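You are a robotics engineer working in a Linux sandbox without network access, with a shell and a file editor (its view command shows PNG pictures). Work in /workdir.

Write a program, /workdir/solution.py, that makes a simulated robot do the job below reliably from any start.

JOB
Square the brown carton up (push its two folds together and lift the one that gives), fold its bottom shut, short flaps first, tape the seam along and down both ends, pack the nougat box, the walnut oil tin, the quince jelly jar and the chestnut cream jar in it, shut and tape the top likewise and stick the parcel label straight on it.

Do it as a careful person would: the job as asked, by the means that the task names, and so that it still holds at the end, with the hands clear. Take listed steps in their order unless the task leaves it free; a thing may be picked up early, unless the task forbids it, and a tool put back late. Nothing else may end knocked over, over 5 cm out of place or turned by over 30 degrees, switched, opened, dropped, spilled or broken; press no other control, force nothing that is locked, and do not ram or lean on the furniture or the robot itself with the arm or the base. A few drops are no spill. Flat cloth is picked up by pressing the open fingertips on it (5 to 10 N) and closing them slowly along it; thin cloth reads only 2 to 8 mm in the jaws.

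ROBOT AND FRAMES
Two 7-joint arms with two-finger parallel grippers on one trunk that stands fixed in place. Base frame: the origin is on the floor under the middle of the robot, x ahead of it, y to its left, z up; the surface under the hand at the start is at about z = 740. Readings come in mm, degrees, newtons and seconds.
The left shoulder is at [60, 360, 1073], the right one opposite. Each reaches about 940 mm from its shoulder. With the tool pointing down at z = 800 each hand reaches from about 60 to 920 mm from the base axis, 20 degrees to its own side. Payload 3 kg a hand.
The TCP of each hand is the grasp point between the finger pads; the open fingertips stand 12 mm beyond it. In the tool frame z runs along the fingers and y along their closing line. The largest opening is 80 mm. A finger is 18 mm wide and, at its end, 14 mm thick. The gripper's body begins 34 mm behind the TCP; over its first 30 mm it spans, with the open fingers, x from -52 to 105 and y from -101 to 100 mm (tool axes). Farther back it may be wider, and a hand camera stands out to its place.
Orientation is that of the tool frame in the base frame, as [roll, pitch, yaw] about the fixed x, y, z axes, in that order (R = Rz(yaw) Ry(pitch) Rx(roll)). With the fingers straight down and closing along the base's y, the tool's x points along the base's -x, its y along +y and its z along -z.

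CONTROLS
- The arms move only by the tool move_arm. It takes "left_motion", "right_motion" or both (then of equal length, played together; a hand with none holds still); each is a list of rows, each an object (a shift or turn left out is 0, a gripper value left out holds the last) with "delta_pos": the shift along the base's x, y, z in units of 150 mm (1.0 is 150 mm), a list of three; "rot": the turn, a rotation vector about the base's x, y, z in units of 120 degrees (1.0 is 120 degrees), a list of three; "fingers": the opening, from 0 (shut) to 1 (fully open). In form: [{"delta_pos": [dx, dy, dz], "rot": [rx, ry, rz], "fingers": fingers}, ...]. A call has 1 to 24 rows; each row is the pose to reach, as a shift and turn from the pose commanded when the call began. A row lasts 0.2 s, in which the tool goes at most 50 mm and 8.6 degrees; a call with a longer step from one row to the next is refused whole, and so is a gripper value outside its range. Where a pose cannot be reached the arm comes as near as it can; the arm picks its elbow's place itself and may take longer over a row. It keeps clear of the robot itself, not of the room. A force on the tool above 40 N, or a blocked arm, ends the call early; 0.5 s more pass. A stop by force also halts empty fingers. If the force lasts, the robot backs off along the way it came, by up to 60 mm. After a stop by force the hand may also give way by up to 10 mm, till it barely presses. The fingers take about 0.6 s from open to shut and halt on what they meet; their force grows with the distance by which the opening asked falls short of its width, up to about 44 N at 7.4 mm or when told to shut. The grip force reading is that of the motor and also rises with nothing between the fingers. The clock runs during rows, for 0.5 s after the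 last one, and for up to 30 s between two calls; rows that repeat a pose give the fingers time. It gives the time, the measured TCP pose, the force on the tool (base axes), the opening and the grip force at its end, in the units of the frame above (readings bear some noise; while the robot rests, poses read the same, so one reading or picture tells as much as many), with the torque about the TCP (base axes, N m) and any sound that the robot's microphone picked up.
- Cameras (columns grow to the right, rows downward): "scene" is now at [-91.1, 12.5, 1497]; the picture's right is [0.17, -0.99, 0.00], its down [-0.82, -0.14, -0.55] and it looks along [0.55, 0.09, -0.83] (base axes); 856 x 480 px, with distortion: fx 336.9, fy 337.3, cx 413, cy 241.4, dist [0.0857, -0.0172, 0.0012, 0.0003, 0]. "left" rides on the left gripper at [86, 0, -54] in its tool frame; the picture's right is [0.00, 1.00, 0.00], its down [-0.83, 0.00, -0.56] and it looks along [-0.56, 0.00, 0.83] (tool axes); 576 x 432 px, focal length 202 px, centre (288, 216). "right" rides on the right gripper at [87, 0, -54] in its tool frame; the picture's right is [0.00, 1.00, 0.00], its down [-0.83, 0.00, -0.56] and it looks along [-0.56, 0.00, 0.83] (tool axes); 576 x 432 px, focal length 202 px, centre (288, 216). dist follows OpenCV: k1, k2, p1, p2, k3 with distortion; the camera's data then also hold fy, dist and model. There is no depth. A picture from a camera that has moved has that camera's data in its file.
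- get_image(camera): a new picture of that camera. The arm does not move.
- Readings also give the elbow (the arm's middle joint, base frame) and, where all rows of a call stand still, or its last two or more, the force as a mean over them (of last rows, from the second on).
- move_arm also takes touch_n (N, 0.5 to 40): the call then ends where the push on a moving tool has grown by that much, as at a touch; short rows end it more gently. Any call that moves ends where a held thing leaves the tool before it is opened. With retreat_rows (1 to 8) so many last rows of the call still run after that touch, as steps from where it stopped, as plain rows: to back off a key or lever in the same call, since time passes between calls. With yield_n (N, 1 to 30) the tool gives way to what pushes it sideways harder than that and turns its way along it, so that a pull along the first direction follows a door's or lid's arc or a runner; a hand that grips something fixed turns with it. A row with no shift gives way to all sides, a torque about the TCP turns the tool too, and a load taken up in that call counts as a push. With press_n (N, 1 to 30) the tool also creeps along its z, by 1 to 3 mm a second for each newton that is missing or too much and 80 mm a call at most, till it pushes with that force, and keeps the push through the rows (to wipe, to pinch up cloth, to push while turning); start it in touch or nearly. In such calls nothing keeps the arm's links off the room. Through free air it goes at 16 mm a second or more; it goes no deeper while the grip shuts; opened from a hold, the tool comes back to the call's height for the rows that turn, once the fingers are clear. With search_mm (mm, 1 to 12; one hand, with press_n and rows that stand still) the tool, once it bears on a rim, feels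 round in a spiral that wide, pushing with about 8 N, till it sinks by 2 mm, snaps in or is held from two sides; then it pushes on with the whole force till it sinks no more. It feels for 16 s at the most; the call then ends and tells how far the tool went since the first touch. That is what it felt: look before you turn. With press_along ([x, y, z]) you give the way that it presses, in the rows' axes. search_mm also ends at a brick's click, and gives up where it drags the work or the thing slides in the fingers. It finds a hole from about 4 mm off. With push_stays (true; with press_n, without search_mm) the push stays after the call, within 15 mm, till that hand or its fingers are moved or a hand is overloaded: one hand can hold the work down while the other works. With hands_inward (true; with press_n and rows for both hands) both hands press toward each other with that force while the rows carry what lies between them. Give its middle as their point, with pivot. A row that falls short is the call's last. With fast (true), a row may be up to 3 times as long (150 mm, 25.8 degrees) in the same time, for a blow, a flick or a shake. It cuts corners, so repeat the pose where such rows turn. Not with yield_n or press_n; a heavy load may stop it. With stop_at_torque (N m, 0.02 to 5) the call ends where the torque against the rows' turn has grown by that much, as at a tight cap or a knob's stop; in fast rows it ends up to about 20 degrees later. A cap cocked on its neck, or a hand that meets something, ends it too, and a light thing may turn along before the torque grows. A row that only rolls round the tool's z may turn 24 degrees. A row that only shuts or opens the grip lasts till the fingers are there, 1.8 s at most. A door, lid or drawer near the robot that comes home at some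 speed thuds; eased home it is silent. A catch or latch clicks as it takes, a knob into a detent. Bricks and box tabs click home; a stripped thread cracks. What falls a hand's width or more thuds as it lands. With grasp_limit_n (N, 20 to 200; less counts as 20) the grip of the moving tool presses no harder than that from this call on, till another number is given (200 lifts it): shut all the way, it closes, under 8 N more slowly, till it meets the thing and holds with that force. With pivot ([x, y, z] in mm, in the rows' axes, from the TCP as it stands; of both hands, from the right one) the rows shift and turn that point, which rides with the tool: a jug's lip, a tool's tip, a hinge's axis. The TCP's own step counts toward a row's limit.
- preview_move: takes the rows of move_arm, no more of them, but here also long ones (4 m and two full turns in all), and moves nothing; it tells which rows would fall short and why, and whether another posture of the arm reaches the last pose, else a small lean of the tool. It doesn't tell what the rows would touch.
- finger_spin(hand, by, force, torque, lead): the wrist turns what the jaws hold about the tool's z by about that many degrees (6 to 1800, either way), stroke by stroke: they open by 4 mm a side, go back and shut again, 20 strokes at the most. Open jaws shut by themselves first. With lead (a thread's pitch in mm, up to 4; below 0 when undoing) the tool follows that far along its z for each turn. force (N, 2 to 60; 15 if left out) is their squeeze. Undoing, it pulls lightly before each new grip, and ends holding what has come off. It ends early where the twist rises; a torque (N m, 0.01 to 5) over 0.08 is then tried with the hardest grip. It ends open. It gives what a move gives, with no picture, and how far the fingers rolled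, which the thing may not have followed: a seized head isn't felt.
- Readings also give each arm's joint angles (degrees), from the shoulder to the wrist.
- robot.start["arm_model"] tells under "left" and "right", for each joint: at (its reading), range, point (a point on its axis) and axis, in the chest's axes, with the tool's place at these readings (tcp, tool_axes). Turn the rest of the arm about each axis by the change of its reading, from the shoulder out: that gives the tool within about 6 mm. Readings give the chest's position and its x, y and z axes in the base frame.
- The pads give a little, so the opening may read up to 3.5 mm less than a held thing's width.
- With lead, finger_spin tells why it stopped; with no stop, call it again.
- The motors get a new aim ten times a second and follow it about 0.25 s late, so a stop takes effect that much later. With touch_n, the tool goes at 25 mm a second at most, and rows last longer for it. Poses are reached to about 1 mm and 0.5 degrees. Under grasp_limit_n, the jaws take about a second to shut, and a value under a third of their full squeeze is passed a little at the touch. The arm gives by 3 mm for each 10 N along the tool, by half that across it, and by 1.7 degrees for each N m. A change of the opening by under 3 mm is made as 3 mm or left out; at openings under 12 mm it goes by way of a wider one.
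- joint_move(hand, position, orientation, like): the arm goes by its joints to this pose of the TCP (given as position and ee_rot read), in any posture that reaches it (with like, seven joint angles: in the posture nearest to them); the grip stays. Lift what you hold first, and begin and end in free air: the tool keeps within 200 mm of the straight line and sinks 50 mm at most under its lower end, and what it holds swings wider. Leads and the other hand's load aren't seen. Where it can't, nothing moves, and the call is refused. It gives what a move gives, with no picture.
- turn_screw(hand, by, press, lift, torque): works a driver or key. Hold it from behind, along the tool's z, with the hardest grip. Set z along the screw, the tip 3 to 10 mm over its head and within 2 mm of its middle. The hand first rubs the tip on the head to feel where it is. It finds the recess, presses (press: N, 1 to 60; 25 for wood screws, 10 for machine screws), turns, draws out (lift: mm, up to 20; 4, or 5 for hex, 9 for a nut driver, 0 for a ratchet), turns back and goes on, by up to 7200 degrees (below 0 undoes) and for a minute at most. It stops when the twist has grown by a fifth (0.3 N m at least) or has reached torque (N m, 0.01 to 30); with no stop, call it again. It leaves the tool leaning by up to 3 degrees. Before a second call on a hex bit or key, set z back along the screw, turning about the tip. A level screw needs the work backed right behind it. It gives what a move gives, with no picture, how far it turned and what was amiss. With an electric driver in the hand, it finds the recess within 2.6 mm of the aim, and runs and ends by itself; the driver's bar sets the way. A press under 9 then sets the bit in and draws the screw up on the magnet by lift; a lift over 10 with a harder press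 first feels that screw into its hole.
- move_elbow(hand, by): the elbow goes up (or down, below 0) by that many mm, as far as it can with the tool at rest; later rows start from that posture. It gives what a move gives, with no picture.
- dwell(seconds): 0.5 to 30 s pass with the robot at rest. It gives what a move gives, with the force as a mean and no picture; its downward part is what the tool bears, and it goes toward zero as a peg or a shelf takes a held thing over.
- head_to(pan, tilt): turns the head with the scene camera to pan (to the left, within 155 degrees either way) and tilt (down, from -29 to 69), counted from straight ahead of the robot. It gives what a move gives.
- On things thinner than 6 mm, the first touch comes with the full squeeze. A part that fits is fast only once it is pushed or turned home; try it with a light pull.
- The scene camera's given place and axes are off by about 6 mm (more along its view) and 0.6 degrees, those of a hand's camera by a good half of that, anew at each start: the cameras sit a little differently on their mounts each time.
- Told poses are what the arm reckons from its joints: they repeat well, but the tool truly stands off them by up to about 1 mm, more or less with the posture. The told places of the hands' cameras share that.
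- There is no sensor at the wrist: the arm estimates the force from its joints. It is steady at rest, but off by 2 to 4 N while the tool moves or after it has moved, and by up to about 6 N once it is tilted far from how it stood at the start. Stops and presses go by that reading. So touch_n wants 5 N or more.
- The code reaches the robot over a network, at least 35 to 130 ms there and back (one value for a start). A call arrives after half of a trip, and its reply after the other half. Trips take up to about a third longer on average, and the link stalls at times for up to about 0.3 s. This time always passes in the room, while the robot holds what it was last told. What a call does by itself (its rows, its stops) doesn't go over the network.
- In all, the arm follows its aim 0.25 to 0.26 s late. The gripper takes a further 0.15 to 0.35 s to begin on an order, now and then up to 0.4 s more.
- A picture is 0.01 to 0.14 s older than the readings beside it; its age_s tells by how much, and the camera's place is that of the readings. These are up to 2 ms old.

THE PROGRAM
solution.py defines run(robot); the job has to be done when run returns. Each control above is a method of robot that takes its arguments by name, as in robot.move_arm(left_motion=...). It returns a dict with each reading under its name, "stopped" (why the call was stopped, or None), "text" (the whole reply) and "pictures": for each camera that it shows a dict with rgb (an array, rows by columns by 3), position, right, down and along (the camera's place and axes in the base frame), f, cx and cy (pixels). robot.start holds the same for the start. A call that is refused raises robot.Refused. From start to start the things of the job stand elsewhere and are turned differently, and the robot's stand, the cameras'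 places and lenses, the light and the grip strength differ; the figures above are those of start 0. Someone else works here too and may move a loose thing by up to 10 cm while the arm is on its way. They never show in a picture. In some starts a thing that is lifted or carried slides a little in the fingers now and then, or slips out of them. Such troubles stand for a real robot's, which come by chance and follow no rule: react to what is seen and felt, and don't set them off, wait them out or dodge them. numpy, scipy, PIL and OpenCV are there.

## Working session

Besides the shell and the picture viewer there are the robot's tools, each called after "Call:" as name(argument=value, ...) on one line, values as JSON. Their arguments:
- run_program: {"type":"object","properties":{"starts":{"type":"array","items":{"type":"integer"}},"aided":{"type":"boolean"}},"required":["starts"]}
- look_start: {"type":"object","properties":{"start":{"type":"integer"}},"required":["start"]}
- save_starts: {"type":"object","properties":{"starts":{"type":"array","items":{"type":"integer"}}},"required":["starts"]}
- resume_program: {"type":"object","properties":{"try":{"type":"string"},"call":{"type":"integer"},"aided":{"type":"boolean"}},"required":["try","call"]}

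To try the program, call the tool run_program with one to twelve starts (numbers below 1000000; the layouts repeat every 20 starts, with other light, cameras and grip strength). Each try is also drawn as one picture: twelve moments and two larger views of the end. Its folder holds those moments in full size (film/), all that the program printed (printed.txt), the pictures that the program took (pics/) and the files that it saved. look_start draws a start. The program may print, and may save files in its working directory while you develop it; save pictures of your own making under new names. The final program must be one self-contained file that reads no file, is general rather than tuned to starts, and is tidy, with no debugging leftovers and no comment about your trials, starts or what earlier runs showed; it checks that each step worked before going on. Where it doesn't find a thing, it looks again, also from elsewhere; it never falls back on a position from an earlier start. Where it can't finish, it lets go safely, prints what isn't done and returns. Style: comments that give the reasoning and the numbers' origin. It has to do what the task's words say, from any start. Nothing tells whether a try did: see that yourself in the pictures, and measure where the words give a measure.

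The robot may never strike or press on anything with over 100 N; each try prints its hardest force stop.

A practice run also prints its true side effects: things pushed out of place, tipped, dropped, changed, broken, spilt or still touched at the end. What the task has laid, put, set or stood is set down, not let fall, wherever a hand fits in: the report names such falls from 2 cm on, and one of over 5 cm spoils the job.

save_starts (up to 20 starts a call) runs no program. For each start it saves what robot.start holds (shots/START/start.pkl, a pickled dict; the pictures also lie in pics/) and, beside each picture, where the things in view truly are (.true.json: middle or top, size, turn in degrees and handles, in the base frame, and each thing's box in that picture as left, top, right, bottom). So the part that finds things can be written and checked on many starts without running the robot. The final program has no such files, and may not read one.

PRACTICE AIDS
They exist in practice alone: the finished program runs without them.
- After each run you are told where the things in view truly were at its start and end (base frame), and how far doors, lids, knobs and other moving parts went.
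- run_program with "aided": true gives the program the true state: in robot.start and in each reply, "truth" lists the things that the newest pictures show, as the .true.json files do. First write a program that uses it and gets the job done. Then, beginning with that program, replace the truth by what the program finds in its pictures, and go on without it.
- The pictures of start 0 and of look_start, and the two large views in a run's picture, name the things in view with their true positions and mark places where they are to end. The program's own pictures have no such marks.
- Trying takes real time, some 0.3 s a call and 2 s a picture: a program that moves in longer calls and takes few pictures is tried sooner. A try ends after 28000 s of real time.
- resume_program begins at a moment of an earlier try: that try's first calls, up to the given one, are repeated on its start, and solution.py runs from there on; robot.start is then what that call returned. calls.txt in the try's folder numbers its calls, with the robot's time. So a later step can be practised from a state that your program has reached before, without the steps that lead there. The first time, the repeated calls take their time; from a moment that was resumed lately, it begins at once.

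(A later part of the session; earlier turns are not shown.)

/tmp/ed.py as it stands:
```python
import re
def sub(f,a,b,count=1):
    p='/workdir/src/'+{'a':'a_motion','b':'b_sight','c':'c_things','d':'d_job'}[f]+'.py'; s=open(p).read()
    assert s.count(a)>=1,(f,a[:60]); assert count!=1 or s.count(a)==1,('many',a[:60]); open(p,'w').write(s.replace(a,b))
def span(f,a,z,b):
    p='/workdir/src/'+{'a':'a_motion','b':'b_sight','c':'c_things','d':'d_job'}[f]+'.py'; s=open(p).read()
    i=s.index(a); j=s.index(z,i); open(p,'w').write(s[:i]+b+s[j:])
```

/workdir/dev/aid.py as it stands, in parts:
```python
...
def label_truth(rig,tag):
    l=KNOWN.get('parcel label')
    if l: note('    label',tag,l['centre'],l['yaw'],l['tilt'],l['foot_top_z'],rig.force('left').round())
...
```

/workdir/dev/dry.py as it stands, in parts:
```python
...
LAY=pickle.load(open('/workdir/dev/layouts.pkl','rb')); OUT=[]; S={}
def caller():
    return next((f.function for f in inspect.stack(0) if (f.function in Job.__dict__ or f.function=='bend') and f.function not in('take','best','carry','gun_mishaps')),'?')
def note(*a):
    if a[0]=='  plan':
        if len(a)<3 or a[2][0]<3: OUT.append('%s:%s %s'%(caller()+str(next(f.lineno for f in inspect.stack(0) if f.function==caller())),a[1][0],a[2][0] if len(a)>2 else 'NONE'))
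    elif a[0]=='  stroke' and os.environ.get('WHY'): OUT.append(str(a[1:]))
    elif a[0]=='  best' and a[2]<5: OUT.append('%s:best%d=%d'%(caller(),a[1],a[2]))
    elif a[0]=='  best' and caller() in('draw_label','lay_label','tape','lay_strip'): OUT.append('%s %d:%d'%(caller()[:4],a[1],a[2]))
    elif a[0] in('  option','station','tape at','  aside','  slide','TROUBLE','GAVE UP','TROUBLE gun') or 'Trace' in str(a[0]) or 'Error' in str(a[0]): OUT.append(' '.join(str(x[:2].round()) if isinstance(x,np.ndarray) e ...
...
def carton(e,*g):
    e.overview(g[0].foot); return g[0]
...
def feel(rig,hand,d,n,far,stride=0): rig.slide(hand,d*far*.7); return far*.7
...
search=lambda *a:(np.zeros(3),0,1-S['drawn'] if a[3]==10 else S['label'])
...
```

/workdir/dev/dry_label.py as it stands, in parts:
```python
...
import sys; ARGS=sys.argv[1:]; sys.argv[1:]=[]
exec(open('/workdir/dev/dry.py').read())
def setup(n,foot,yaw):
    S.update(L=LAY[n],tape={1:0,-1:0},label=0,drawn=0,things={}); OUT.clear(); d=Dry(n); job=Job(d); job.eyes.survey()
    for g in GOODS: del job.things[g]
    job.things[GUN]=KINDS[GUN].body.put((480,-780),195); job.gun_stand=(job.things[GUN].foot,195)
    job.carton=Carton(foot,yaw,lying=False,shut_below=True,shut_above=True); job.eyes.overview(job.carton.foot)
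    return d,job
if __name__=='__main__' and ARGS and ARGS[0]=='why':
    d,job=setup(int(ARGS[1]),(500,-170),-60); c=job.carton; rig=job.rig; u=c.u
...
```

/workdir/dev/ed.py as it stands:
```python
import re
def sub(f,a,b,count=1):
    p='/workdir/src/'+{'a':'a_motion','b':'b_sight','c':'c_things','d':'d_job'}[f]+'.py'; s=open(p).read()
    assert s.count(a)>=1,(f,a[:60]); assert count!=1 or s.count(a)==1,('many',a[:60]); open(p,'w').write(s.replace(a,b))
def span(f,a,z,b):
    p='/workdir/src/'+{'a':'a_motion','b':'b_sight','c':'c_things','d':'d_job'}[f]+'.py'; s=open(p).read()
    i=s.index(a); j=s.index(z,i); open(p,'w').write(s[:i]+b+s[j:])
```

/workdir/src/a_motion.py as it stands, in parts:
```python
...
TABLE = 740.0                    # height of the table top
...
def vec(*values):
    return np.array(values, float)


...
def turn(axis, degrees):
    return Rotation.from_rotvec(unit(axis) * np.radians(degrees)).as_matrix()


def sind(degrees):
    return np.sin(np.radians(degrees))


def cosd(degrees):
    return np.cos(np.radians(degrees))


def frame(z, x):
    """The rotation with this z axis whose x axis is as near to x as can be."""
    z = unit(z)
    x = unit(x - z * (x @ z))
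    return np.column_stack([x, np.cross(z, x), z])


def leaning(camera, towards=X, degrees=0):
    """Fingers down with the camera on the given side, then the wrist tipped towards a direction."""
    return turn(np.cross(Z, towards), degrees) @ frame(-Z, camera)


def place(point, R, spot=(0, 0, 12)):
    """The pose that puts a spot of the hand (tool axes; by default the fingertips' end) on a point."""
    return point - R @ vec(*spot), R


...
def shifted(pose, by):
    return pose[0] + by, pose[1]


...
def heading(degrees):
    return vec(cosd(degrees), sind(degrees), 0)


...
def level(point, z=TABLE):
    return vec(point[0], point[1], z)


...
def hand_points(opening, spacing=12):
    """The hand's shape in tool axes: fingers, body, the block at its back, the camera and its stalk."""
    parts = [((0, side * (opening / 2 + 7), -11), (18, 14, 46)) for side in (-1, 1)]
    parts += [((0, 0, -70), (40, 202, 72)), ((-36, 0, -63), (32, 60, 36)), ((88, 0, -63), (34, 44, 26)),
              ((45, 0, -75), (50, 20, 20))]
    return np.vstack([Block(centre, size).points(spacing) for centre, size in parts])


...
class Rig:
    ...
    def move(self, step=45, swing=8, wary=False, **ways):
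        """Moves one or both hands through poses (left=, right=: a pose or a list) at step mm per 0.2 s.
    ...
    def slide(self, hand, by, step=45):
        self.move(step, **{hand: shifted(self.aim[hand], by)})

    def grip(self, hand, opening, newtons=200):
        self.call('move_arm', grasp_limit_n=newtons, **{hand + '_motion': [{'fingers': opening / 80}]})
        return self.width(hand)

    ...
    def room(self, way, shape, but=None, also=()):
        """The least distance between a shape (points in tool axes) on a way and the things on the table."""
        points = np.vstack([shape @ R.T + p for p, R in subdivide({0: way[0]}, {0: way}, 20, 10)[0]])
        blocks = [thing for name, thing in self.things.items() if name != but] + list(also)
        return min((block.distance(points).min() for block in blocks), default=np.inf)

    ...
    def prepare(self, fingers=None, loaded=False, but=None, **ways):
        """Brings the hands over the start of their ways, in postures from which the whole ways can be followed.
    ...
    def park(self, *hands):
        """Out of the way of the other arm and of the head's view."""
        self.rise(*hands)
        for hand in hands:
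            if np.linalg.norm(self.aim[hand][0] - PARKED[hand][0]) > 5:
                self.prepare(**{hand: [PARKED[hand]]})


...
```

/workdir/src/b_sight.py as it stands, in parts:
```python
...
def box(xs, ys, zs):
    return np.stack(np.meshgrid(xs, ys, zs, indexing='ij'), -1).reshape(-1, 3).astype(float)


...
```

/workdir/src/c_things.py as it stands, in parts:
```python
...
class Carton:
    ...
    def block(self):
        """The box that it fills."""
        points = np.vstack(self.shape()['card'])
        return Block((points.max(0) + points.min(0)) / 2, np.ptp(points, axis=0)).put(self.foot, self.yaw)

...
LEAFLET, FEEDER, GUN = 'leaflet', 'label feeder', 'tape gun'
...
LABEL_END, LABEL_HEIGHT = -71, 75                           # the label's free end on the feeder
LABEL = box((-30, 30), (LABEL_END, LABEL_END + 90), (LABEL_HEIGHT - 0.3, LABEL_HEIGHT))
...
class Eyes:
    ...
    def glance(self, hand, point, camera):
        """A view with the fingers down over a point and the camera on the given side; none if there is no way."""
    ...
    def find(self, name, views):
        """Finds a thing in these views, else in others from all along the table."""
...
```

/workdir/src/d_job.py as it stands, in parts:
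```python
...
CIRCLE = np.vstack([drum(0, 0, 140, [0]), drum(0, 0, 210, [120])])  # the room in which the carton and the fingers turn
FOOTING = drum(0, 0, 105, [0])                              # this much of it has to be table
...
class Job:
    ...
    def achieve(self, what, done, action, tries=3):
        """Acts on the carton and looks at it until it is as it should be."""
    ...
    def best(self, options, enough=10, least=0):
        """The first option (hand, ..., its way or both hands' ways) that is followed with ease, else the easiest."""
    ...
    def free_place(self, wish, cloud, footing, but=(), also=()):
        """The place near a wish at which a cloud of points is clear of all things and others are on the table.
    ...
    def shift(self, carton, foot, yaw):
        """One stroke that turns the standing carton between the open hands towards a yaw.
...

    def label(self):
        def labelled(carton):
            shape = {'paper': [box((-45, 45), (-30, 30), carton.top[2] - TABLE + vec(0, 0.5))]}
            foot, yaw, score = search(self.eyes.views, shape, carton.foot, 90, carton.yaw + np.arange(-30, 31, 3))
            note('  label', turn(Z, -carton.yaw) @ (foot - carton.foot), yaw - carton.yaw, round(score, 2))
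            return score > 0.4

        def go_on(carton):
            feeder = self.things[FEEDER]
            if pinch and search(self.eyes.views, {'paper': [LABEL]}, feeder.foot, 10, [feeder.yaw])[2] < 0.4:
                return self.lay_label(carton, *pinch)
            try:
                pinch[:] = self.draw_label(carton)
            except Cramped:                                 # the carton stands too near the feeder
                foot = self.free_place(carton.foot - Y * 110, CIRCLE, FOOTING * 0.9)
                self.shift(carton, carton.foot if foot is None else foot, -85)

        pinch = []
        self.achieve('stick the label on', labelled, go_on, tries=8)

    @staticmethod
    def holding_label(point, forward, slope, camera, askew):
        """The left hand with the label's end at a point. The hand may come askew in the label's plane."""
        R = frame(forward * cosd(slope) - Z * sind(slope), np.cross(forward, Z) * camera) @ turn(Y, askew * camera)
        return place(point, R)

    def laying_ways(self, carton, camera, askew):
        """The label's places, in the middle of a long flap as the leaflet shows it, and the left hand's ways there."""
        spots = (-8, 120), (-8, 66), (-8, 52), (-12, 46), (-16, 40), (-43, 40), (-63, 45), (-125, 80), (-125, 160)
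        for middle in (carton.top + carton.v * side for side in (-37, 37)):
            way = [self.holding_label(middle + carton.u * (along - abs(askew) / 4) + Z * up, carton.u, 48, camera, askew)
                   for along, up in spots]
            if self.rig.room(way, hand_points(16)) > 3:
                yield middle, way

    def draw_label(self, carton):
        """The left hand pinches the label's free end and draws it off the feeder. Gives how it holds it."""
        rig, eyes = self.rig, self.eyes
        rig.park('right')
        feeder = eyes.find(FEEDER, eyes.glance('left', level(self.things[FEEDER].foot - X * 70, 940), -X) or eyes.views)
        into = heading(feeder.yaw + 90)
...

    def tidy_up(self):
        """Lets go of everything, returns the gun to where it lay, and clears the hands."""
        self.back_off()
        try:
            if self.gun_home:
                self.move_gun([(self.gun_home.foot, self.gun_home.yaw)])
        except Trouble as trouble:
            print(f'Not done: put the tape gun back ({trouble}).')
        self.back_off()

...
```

```bash
cd /workdir && for s in 22 30 35 20; do echo "--- $s"; sed -n '/^== 8/,$p' runs/095*start$s/log.txt | grep -v "check\|  carton\|^    *#" | cut -c1-170 | head -32; done; ls src.bak* old* 2>/dev/null; grep -l "def stick_label" runs/*/solution.py 2>/dev/null | tail -1
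```

```text
--- 22
== 8 stick the label on #1006 2026s
  label [-59.4 -46.3   0. ] 0.0 0.05
ACT stick the label on stick_label #1006
  plan right (34, True, array([-30., -25.,  -7., 135.,  -3.,  70., -35.]))
  plan left (34, True, array([ 22.,  -9.,   3., 120.,   0.,  69.,  25.]))
  spot label feeder [588.6 145.1 -75.5] 0.51 1.0 ERR [-0.4 -0.7] -0.5
  best 5 21
  option 4
  plan left (21, True, array([  40.,  -11.,    9.,  132.,  -59.,   76., -169.]))
    label pinched [561.0, 138.0, 832.0] -75.0 36 [815.0, 850.0] [0. 2. 9.]
    label drawn [470.0, 115.0, 836.0] -76.0 42 [807.0, 865.0] [-0.  1.  2.]
    label laid [448.0, -204.0, 871.0] -145.0 34 [845.0, 898.0] [ 1. -1.  4.]
  plan right (4, True, array([   5.,   -5.,  -10.,  115.,   18.,   87., -133.]))
  plan left (34, True, array([-21., -31.,  -8., 140.,  -5.,  71., -27.]))
    label dabbed [384.0, 568.0, 1089.0] -180.0 90 [1037.0, 1141.0] [-1. -2.  3.]
  plan right (34, True, array([-30., -35.,   9., 143.,   6.,  72., -25.]))
  plan left (34, False, array([ 40., -24.,  -4., 135.,  -2.,  69.,  37.]))
  label [-22.8  47.7   0. ] -12.0 0.08
ACT stick the label on stick_label #1080
  plan right (34, True, array([-36., -25.,  -2., 135.,  -1.,  69., -38.]))
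  plan left (34, True, array([ 35.,  -9.,  -9., 120.,  -2.,  69.,  26.]))
  spot label feeder [582.4 148.2 -75. ] 0.37 0.0 ERR [-6.6  2.4] 0.0
  spot label feeder [ 568.4  167.  -151. ] 0.36 0.25 ERR [-20.6  21.2] -76.0
TROUBLE stick the label on the label is not on its feeder
  plan left (34, False, array([-31., -31.,   0., 140.,   0.,  71., -31.]))
  plan right (34, True, array([-29., -35.,   8., 143.,   5.,  72., -24.]))
  plan left (34, False, array([ 40., -24.,  -4., 135.,  -2.,  69.,  36.]))
  label [-22.8  47.7   0. ] -11.999999999999993 0.07
ACT stick the label on stick_label #1098
  plan right (34, True, array([-36., -25.,  -2., 135.,  -1.,  69., -37.]))
  plan left (34, True, array([ 34., -14., -10., 125.,  -3.,  69.,  26.]))
  spot label feeder [587.  145.3 -75. ] 0.26 0.0 ERR [-2.  -0.5] 0.0
--- 30
== 8 stick the label on #998 2065s
  label [-61.2  48.5   0. ] -6.0 0.14
ACT stick the label on stick_label #998
  plan right (34, True, array([-36., -25.,  -2., 135.,  -1.,  69., -37.]))
  plan left (34, True, array([ 23., -13.,   4., 124.,   1.,  69.,  27.]))
  spot label feeder [ 562.3  134.  -100.7] 0.62 1.0 ERR [ 1.5 -0.4] 0.3
  best 5 15
  option 4
  plan left (15, True, array([  42.,  -32.,   -0.,  153.,  -73.,   51., -180.]))
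    label pinched [533.0, 140.0, 832.0] -101.0 35 [815.0, 849.0] [-0.  2.  9.]
    label drawn [440.0, 157.0, 837.0] -100.0 42 [807.0, 866.0] [ 2.  0. -1.]
    label laid [450.0, -204.0, 871.0] -144.0 34 [845.0, 898.0] [ 1. -2.  0.]
  plan right (4, True, array([  -1.,   -4.,   -3.,  114.,   19.,   87., -133.]))
  plan left (34, False, array([-31., -31.,   0., 140.,   0.,  71., -31.]))
    label dabbed [387.0, 568.0, 1089.0] 180.0 90 [1039.0, 1140.0] [ 1. -1.  0.]
  plan right (34, False, array([-19., -34.,  -0., 142.,  -0.,  71., -19.]))
  plan left (34, False, array([ 40., -23.,  -4., 134.,  -2.,  69.,  36.]))
  label [-61.3  48.4   0. ] -6.0 0.16
ACT stick the label on stick_label #1071
  plan right (34, True, array([-25., -25., -12., 135.,  -5.,  70., -34.]))
  plan left (34, True, array([ 36., -13.,  -7., 124.,  -2.,  69.,  29.]))
  spot label feeder [562.3 130.9 -95. ] 0.39 0.0 ERR [ 1.5 -3.5] 6.0
  spot label feeder [ 584.8  128.7 -100.4] 0.31 0.09 ERR [24.  -5.6] 0.6
  plan left (30, False, array([  5., -40.,  -3., 147.,  -2.,  73.,   3.]))
  plan right (34, False, array([ 41., -17.,   1., 129.,   0.,  69.,  42.]))
  spot label feeder [ 558.8  133.7 -100.1] 0.36 0.01 ERR [-2.  -0.7] 0.9
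  plan right (34, False, array([-40., -20.,  -0., 131.,  -0.,  69., -40.]))
  plan left (21, False, array([58., 26.,  4., 74., -2., 80., 62.]))
  spot label feeder [ 558.8  127.3 -100. ] 0.29 0.0 ERR [-2.  -7.1] 1.0
  plan left (34, True, array([ 45., -17.,  -3., 129.,  -1.,  69.,  43.]))
  plan right (30, False, array([  5., -40.,  -3., 147.,  -2.,  73.,   3.]))
  spot label feeder [ 551.5  129.8 -102.9] 0.29 0.02 ERR [-9.3 -4.5] -1.9
--- 35
== 8 stick the label on #1086 2112s
  label [-59.6  44.    0. ] 0.0 0.09
ACT stick the label on stick_label #1086
  plan right (34, True, array([-31., -25.,  -6., 135.,  -3.,  69., -36.]))
  plan left (30, True, array([36., 13., -5., 93.,  1., 74., 31.]))
  spot label feeder [668.4  31.3 -65.5] 0.68 1.0 ERR [-0.4 -0.4] -0.5
  best 1 9
  option 0
  plan left (9, False, array([ -19.,   17.,   74.,  112.,  -77.,   73., -160.]))
  #1095 STOP stopped in row 7 (left hand): the force on the tool passed its limit at 40 N (the readings are from after the stop); the commanded pose is now the mea
TROUBLE stick the label on stopped in row 7 (left hand): the force on the tool passed its limit at 40 N (the readings are from after the stop); the commanded pose is now 
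  plan left (34, False, array([-31., -31.,   0., 140.,   0.,  71., -31.]))
  plan right (33, True, array([-24., -36.,   3., 144.,   2.,  72., -22.]))
  plan left (34, False, array([ 40., -25.,  -4., 135.,  -2.,  69.,  37.]))
  label [-59.4  44.2   0. ] 0.0 0.08
ACT stick the label on stick_label #1107
  plan right (34, True, array([-29., -25.,  -8., 135.,  -3.,  70., -35.]))
  plan left (30, True, array([36., 13., -5., 93.,  1., 74., 31.]))
  spot label feeder [668.   30.9 -65.6] 0.67 1.0 ERR [-0.8 -0.9] -0.6
  best 1 10
  option 0
  plan left (9, False, array([ -17.,   15.,   71.,  112.,  -75.,   72., -160.]))
  #1117 STOP stopped in row 7 (left hand): the force on the tool passed its limit at 40 N (the readings are from after the stop); the commanded pose is now the mea
TROUBLE stick the label on stopped in row 7 (left hand): the force on the tool passed its limit at 40 N (the readings are from after the stop); the commanded pose is now 
  plan left (34, False, array([-31., -31.,   0., 140.,   0.,  71., -31.]))
  plan right (33, True, array([-23., -35.,   2., 144.,   1.,  72., -22.]))
  plan left (34, False, array([ 40., -25.,  -3., 135.,  -2.,  69.,  37.]))
  label [-59.3  44.4   0. ] 0.0 0.11
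ACT stick the label on stick_label #1129
  plan right (34, True, array([-28., -25.,  -9., 135.,  -4.,  70., -35.]))
  plan left (30, True, array([36., 13., -5., 93.,  1., 74., 31.]))
  spot label feeder [668.2  30.6 -65.6] 0.67 1.0 ERR [-0.6 -1.1] -0.6
--- 20
== 8 stick the label on #1006 2143s
  label [-20.   45.2   0. ] 3.0 0.11
ACT stick the label on stick_label #1006
  plan right (34, True, array([-26., -25., -11., 135.,  -5.,  70., -34.]))
  plan left (27, True, array([ 36., -24.,  -5., 134.,  -2.,  69.,  33.]))
  spot label feeder [493.6 139.1 -79. ] 0.65 1.0 ERR [-0.2 -0.5] -0.0
  best 5 21
  option 4
  plan left (21, False, array([  62.,  -22.,   -0.,  142.,  -57.,   84., -165.]))
    label pinched [471.0, 135.0, 824.0] -79.0 0 [815.0, 833.0] [ 0.  2. 12.]
    label drawn [373.0, 116.0, 836.0] -79.0 42 [807.0, 865.0] [-1.  0. -1.]
    label laid [398.0, -203.0, 870.0] -146.0 33 [845.0, 896.0] [-1.  0.  3.]
  plan right (4, False, array([  -4.,  -14.,   -0.,  124.,   19.,   86., -133.]))
  plan left (34, False, array([-31., -31.,   0., 140.,   0.,  71., -31.]))
    label dabbed [394.0, -195.0, 845.0] -146.0 0 [845.0, 845.0] [-1. -0. -0.]
  plan right (33, False, array([-20., -36.,   0., 144.,   0.,  72., -20.]))
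  plan left (34, False, array([ 40., -25.,  -4., 136.,  -2.,  70.,  37.]))
  label [ -8.9 -37.6   0. ] -3.0 0.8
  plan left (34, False, array([-31., -31.,   0., 140.,   0.,  71., -31.]))
  plan right (34, True, array([-25., -25., -12., 135.,  -5.,  70., -34.]))
  spot tape gun [ 415.7 -769.3  169.4] 0.75 0.74 ERR [0.7 0.7] -0.6
  best 15 5
  plan right (5, False, array([-91.,   0.,  45., 110.,  -0.,  70., -35.]))
  spot tape gun [ 415.3 -770.1  170. ] 0.75 0.64 ERR [ 0.3 -0.1] 0.0
  took tape gun 22.1 32.3 [0. 1. 5.]
  spot tape gun [ 305.7 -847.9    6. ] 0.24 0.16 ERR [ -96.3 -434.9] -7.0
  spot tape gun [ 401.4 -413.6   13.1] 0.74 0.9 ERR [-0.6 -0.6] 0.1
  plan right (34, True, array([-53., -25.,  13., 135.,   6.,  70., -43.]))
DONE #1100 2329s 2004.2
runs/100_start32/solution.py
```

```bash
cd /workdir && python3 - <<'E'
exec(open('/workdir/dev/ed.py').read())
span('d',"    def label(self):","    def tidy_up(self):",'''    def label(self):
        rig, eyes = self.rig, self.eyes

        def labelled(carton):
            shape = {'paper': [box((-45, 45), (-30, 30), carton.top[2] - TABLE + vec(0, 0.5))]}
            foot, yaw, score = search(eyes.views, shape, carton.foot, 90, carton.yaw + np.arange(-30, 31, 3))
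            note('  label', turn(Z, -carton.yaw) @ (foot - carton.foot), yaw - carton.yaw, round(score, 2))
            return score > 0.4

        def go_on(carton):
            feeder = self.things[FEEDER]
            drawn = pinch and search(eyes.views, {'paper': [LABEL]}, feeder.foot, 10, [feeder.yaw])[2] < 0.4
            rig.park('right')
            if not drawn:                                   # else it still clings to the finger
                feeder = eyes.find(FEEDER, eyes.glance('left', level(feeder.foot - X * 70, 940), -X) or eyes.views)
            try:
                pinches = [pinch] if drawn else product((0, -25, -38, 25), (1, -1))
                pinch[:], middle, ways = self.best(self.labelling_ways(carton, feeder, pinches), 8, least=2)
            except Cramped:                                 # the carton stands too near the feeder
                foot = self.free_place(carton.foot - Y * 110, CIRCLE, FOOTING * 0.9)
                return self.shift(carton, carton.foot if foot is None else foot, -85)
            note('  option', pinch)
            rig.grip('left', 0 if drawn else 50)
            rig.grip('right', 14)
            rig.prepare(but=FEEDER, **ways)
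            if not drawn:
                self.draw_label(ways['left'])
            return self.lay_label(carton, middle, ways)

        pinch = []
        self.achieve('stick the label on', labelled, go_on, tries=7)

    @staticmethod
    def dabbing(carton, point):
        """The right fingertips on a point of the carton's top, with the wrist out of the left hand's way."""
        return place(point, leaning(carton.u, carton.u, 29), (9, 0, 12))

    def labelling_ways(self, carton, feeder, pinches):
        """Both hands' ways from the feeder to the middle of a long flap, where the leaflet shows the label.

        A pinch says how far askew the left hand comes in the label's plane, and on which side its camera is.
        """
        def holding(point, forward, slope):
            R = frame(forward * cosd(slope) - Z * sind(slope), np.cross(forward, Z) * camera)
            return place(point, R @ turn(Y, askew * camera))

        u, into = carton.u, heading(feeder.yaw + 90)
        for (askew, camera), side in product(pinches, (-37, 37)):
            end = feeder.foot + into * (LABEL_END + 16 - abs(askew) / 15) + Z * (LABEL_HEIGHT + 6)
            middle = carton.top + carton.v * side
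            draw = [holding(end + into * along + Z * up, into, 35)
                    for along, up in ((-50, 10), (0, 0), (-90, 36), (-90, 150))]
            lay = [holding(middle + u * (along - abs(askew) / 4) + Z * up, u, 48) for along, up in (
                (-8, 120), (-8, 66), (-8, 52), (-12, 46), (-16, 40), (-43, 40), (-63, 45), (-125, 80), (-125, 160))]
            right = [self.dabbing(carton, middle + by) for by in [u * 150 + Z * 100] * 9 + [u * 33] * 4]
            if (self.rig.room([shifted(draw[0], Z * 200)] + draw, hand_points(50), FEEDER, [carton.block()]) > 6
                    and self.rig.room(lay, hand_points(16)) > 3):
                yield (askew, camera), middle, {'left': draw + lay, 'right': right}

    def draw_label(self, way):
        """The left hand pinches the label's free end and draws it off the feeder."""
        rig = self.rig
        rig.move(left=way[0])
        rig.move(left=way[1], step=8, wary=True)
        rig.grip('left', 0)
        label_truth(rig, 'pinched')
        rig.move(left=way[2], step=5)

    def lay_label(self, carton, middle, ways):
        """The left hand lets the label's far end down on the carton, and the right one presses it on from there."""
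        rig, way = self.rig, ways['left']

        def dab(along):
            rig.move(right=self.dabbing(carton, middle + carton.u * along + Z * 20))
            rig.slide('right', -Z * 16, step=6)
            rig.feel('right', -Z, 8, 12)

        rig.move(left=way[3:5], right=ways['right'][3:5], step=22)
        label_truth(rig, 'drawn')
        rig.move(left=way[5], step=12)
        rig.move(left=way[6:9], step=4)
        label_truth(rig, 'laid')
        dab(33)                                             # now that it sticks there, it peels off the lower finger
        rig.grip('left', 16)
        rig.move(left=way[9:11], step=4)
        rig.move(left=way[11:], step=15)
        rig.park('left')
        for along in (12, -12, -36):
            rig.slide('right', Z * 20, step=10)
            dab(along)
        rig.slide('right', Z * 40, step=10)
        label_truth(rig, 'dabbed')

''')
s=open('dev/dry.py').read()
s=s.replace("f.function=='bend')","f.function in('bend','go_on'))").replace("'draw_label','lay_label','tape'","'go_on','lay_label','tape'")
open('dev/dry.py','w').write(s)
s=open('dev/dry_label.py').read()
s=s[:s.index("if __name__")]+'''
_sh=Job.shift
def sh(j,c,f,y): OUT.append('SHIFT'); return _sh(j,c,f,y)
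Job.shift=sh
for n in map(int,ARGS):
    L=LAY[n]; res=[]
    for x,y in ((380,-100),(440,-150),(500,-170)):
        if abs(x-min(L['table'][0]-190,500))>65: continue
        d,job=setup(n,(x,y),-60); job.gun_stand=(job.things[GUN].foot,195)
        try: job.label()
        except Trouble as e: OUT.append('FAIL %s'%e)
        res.append('x%d: %s %s'%(x,' '.join(o.strip() for o in OUT),d.hits or ''))
    sys.stdout.write('%d %s\\n'%(n,' | '.join(res))); sys.stdout.flush()
'''
open('dev/dry_label.py','w').write(s)
E
dev/rs; export OMP_NUM_THREADS=1; time (python3 dev/dry_label.py 0 1 2 3 4 5 6 7 8 9 > /tmp/d1 2>&1 & python3 dev/dry_label.py 10 11 12 13 14 15 16 17 18 19 > /tmp/d2 2>&1; wait); cat /tmp/d1 /tmp/d2 | cut -c1-300
```

```text
Traceback (most recent call last):
  File "/workdir/dev/dry_label.py", line 19, in <module>
    try: job.label()
         ~~~~~~~~~^^
  File "<string>", line 1950, in label
  File "<string>", line 1066, in achieve
TypeError: %d format: a real number is required, not function
Traceback (most recent call last):
  File "/workdir/dev/dry_label.py", line 19, in <module>
    try: job.label()
         ~~~~~~~~~^^
  File "<string>", line 1950, in label
  File "<string>", line 1066, in achieve
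TypeError: %d format: a real number is required, not function
real	0m1.496s
user	0m2.152s
sys	0m0.218s
```

```bash
cd /workdir && sed -i 's/d=Dry(n); job=Job(d); job.eyes.survey()/d=Dry(n); d.n=0; job=Job(d); job.eyes.survey()/' dev/dry_label.py; export OMP_NUM_THREADS=1; time (python3 dev/dry_label.py 0 1 2 3 4 5 6 7 8 9 > /tmp/d1 2>&1 & python3 dev/dry_label.py 10 11 12 13 14 15 16 17 18 19 > /tmp/d2 2>&1; wait); cat /tmp/d1 /tmp/d2 | cut -c1-300
```

```text
0 x380: go_o 6:8 option [0, -1]  | x440: go_o 5:11 option [-25, 1] 
1 x380: go_o 6:8 option [0, -1] 
2 x380: go_on:best8=4 option [0, 1] TROUBLE stick the label on left out of reach in [('lay_label', 1997), ('g', 75), ('go_on', 1947)] [  45.    8.   11.  123. -164.   -7. -108.] go_on:best8=4 option [0, 1] TROUBLE stick the label on left out of reach in [('lay_label', 1997), ('g', 75), ('go_on', 194
3 x440: go_o 5:11 option [-25, 1]  | x500: go_o 5:11 option [-25, 1] 
4 x380: go_o 5:11 option [-25, -1]  | x440: go_o 5:11 option [-25, 1] 
5 x380: go_on:best0=0 SHIFT go_on:best4=0 SHIFT go_o 3:10 option [0, -1] 
6 x440: go_o 5:11 option [-25, -1]  | x500: go_o 5:11 option [-25, 1] 
7 x380: go_o 8:6 option [0, -1]  | x440: go_o 5:11 option [-25, -1] 
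8 x440: go_o 5:11 option [-25, 1]  | x500: go_o 5:11 option [-25, 1] 
9 x440: go_o 5:11 option [-25, 1]  | x500: go_o 5:11 option [-25, 1] 
10 x380: go_o 5:12 option [-25, -1]  | x440: go_o 5:11 option [-25, 1] 
11 x380: go_on:best2=0 SHIFT go_o 6:8 option [-25, 1]  | x440: go_o 6:5 option [0, -1] TROUBLE stick the label on left out of reach in [('rise', 364), ('park', 463), ('lay_label', 2006)] [ -90.    7.  133.  116. -164.  -30.   61.] go_o 6:5 option [0, -1] TROUBLE stick the label on left out of reach 
12 x380: go_o 9:11 option [-38, 1]  | x440: go_o 9:11 option [-38, 1] 
13 x440: go_o 5:11 option [-25, 1]  | x500: go_o 5:11 option [-25, 1] 
14 x380: go_on:best0=0 SHIFT go_o 10:12 option [-38, 1]  | x440: go_on:best6=4 option [0, -1] 
15 x440: go_on:best0=0 SHIFT go_o 3:11 option [0, -1]  | x500: go_on:best0=0 SHIFT go_o 3:11 option [0, -1] 
16 x380: go_o 5:11 option [-25, -1]  | x440: go_o 5:11 option [-25, 1] 
17 x440: go_o 5:11 option [-25, 1]  | x500: go_o 5:11 option [-25, 1] 
18 x440: go_o 5:11 option [-25, 1]  | x500: go_o 5:11 option [-25, 1] 
19 x440: go_o 3:11 option [0, -1]  | x500: go_o 2:9 option [0, 1] TROUBLE stick the label on left out of reach in [('rise', 364), ('park', 463), ('lay_label', 2006)] [   1.    7.   37.  103. -159.  -33. -127.] go_o 2:9 option [0, 1] TROUBLE stick the label on left out of reach in [('rise', 364), ('p
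real	4m12.098s
user	7m45.187s
sys	0m0.280s
```

```bash
cd /workdir && python3 - <<'E'
exec(open('/workdir/dev/ed.py').read())
sub('d',"[u * 150 + Z * 100] * 9 + [u * 33] * 4]","[u * 150 + Z * 100] * 9 + [u * 33] * 5 + [u * -36]]")
sub('d',"{'left': draw + lay, 'right': right}","{'left': draw + lay + draw[-1:] * 2, 'right': right}")
sub('d',"""        rig.move(left=way[11:], step=15)
        rig.park('left')
""","""        rig.move(left=way[11:13], step=15)
        rig.move(left=way[13])
""")
sub('d',"pinches), 8, least=2)","pinches), 8,\n                                                   least=6 if self.attempt < 2 else 0)")
E
dev/rs; export OMP_NUM_THREADS=1; time (python3 dev/dry_label.py 2 5 7 14 0 > /tmp/d1 2>&1 & python3 dev/dry_label.py 11 15 19 12 3 > /tmp/d2 2>&1; wait); cat /tmp/d1 /tmp/d2 | cut -c1-300
```

```text
2 x380: go_on:best8=4 SHIFT go_o 10:12 option [-38, 1]  | x440: go_o 5:11 option [-25, -1] 
5 x380: go_on:best0=0 SHIFT go_on:best4=0 SHIFT go_o 3:9 option [0, -1] 
7 x380: go_o 8:6 option [0, -1]  | x440: go_o 5:11 option [-25, -1] 
14 x380: go_on:best0=0 SHIFT go_o 10:12 option [-38, 1]  | x440: go_on:best6=4 SHIFT go_o 7:11 option [-25, -1] {'shift/labe': 2}
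0 x380: go_o 6:8 option [0, -1]  | x440: go_o 5:11 option [-25, 1] 
11 x380: go_on:best2=0 SHIFT go_o 10:12 option [-38, 1]  | x440: go_on:best6=2 SHIFT go_o 5:8 option [-25, 1] 
15 x440: go_on:best0=0 SHIFT go_o 3:11 option [0, -1]  | x500: go_on:best0=0 SHIFT go_o 3:11 option [0, -1] 
19 x440: go_o 3:11 option [0, -1]  | x500: go_o 3:11 option [0, -1] 
12 x380: go_o 9:11 option [-38, 1]  | x440: go_o 9:11 option [-38, 1] 
3 x440: go_o 5:11 option [-25, 1]  | x500: go_o 5:11 option [-25, 1] 
real	2m33.311s
user	4m34.725s
sys	0m0.364s
```

```bash
cd /workdir && dev/rs && cat dev/t_flip.py | head -40; df -h /workdir | tail -1; du -sh runs
```

```text
def run(robot):
    global on_gun
    try:
        job,_=boot(robot); real=on_gun; stand=job.gun_stand
        job.rig.park("left"); job.things[GUN].stance=1; job.eyes.spot=lambda *a,**k:True
        on_gun=lambda s,g:real(s,(g[0]*(1,-1,1),g[1])); SQUEEZE[GUN,0]=(0,22)
        job.turn_gun_over([(stand[0],stand[1]-25)])
        on_gun=real; del SQUEEZE[GUN,0]; del job.eyes.spot; job.eyes.lost.add(GUN)
        job.eyes.overview(stand[0],200)
        job.move_gun([stand]); gun_note(job.rig,'end')
    except Exception: note(traceback.format_exc()[-900:])
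/dev/vda        252G  1.8G   80G   3% /
377M	runs
```

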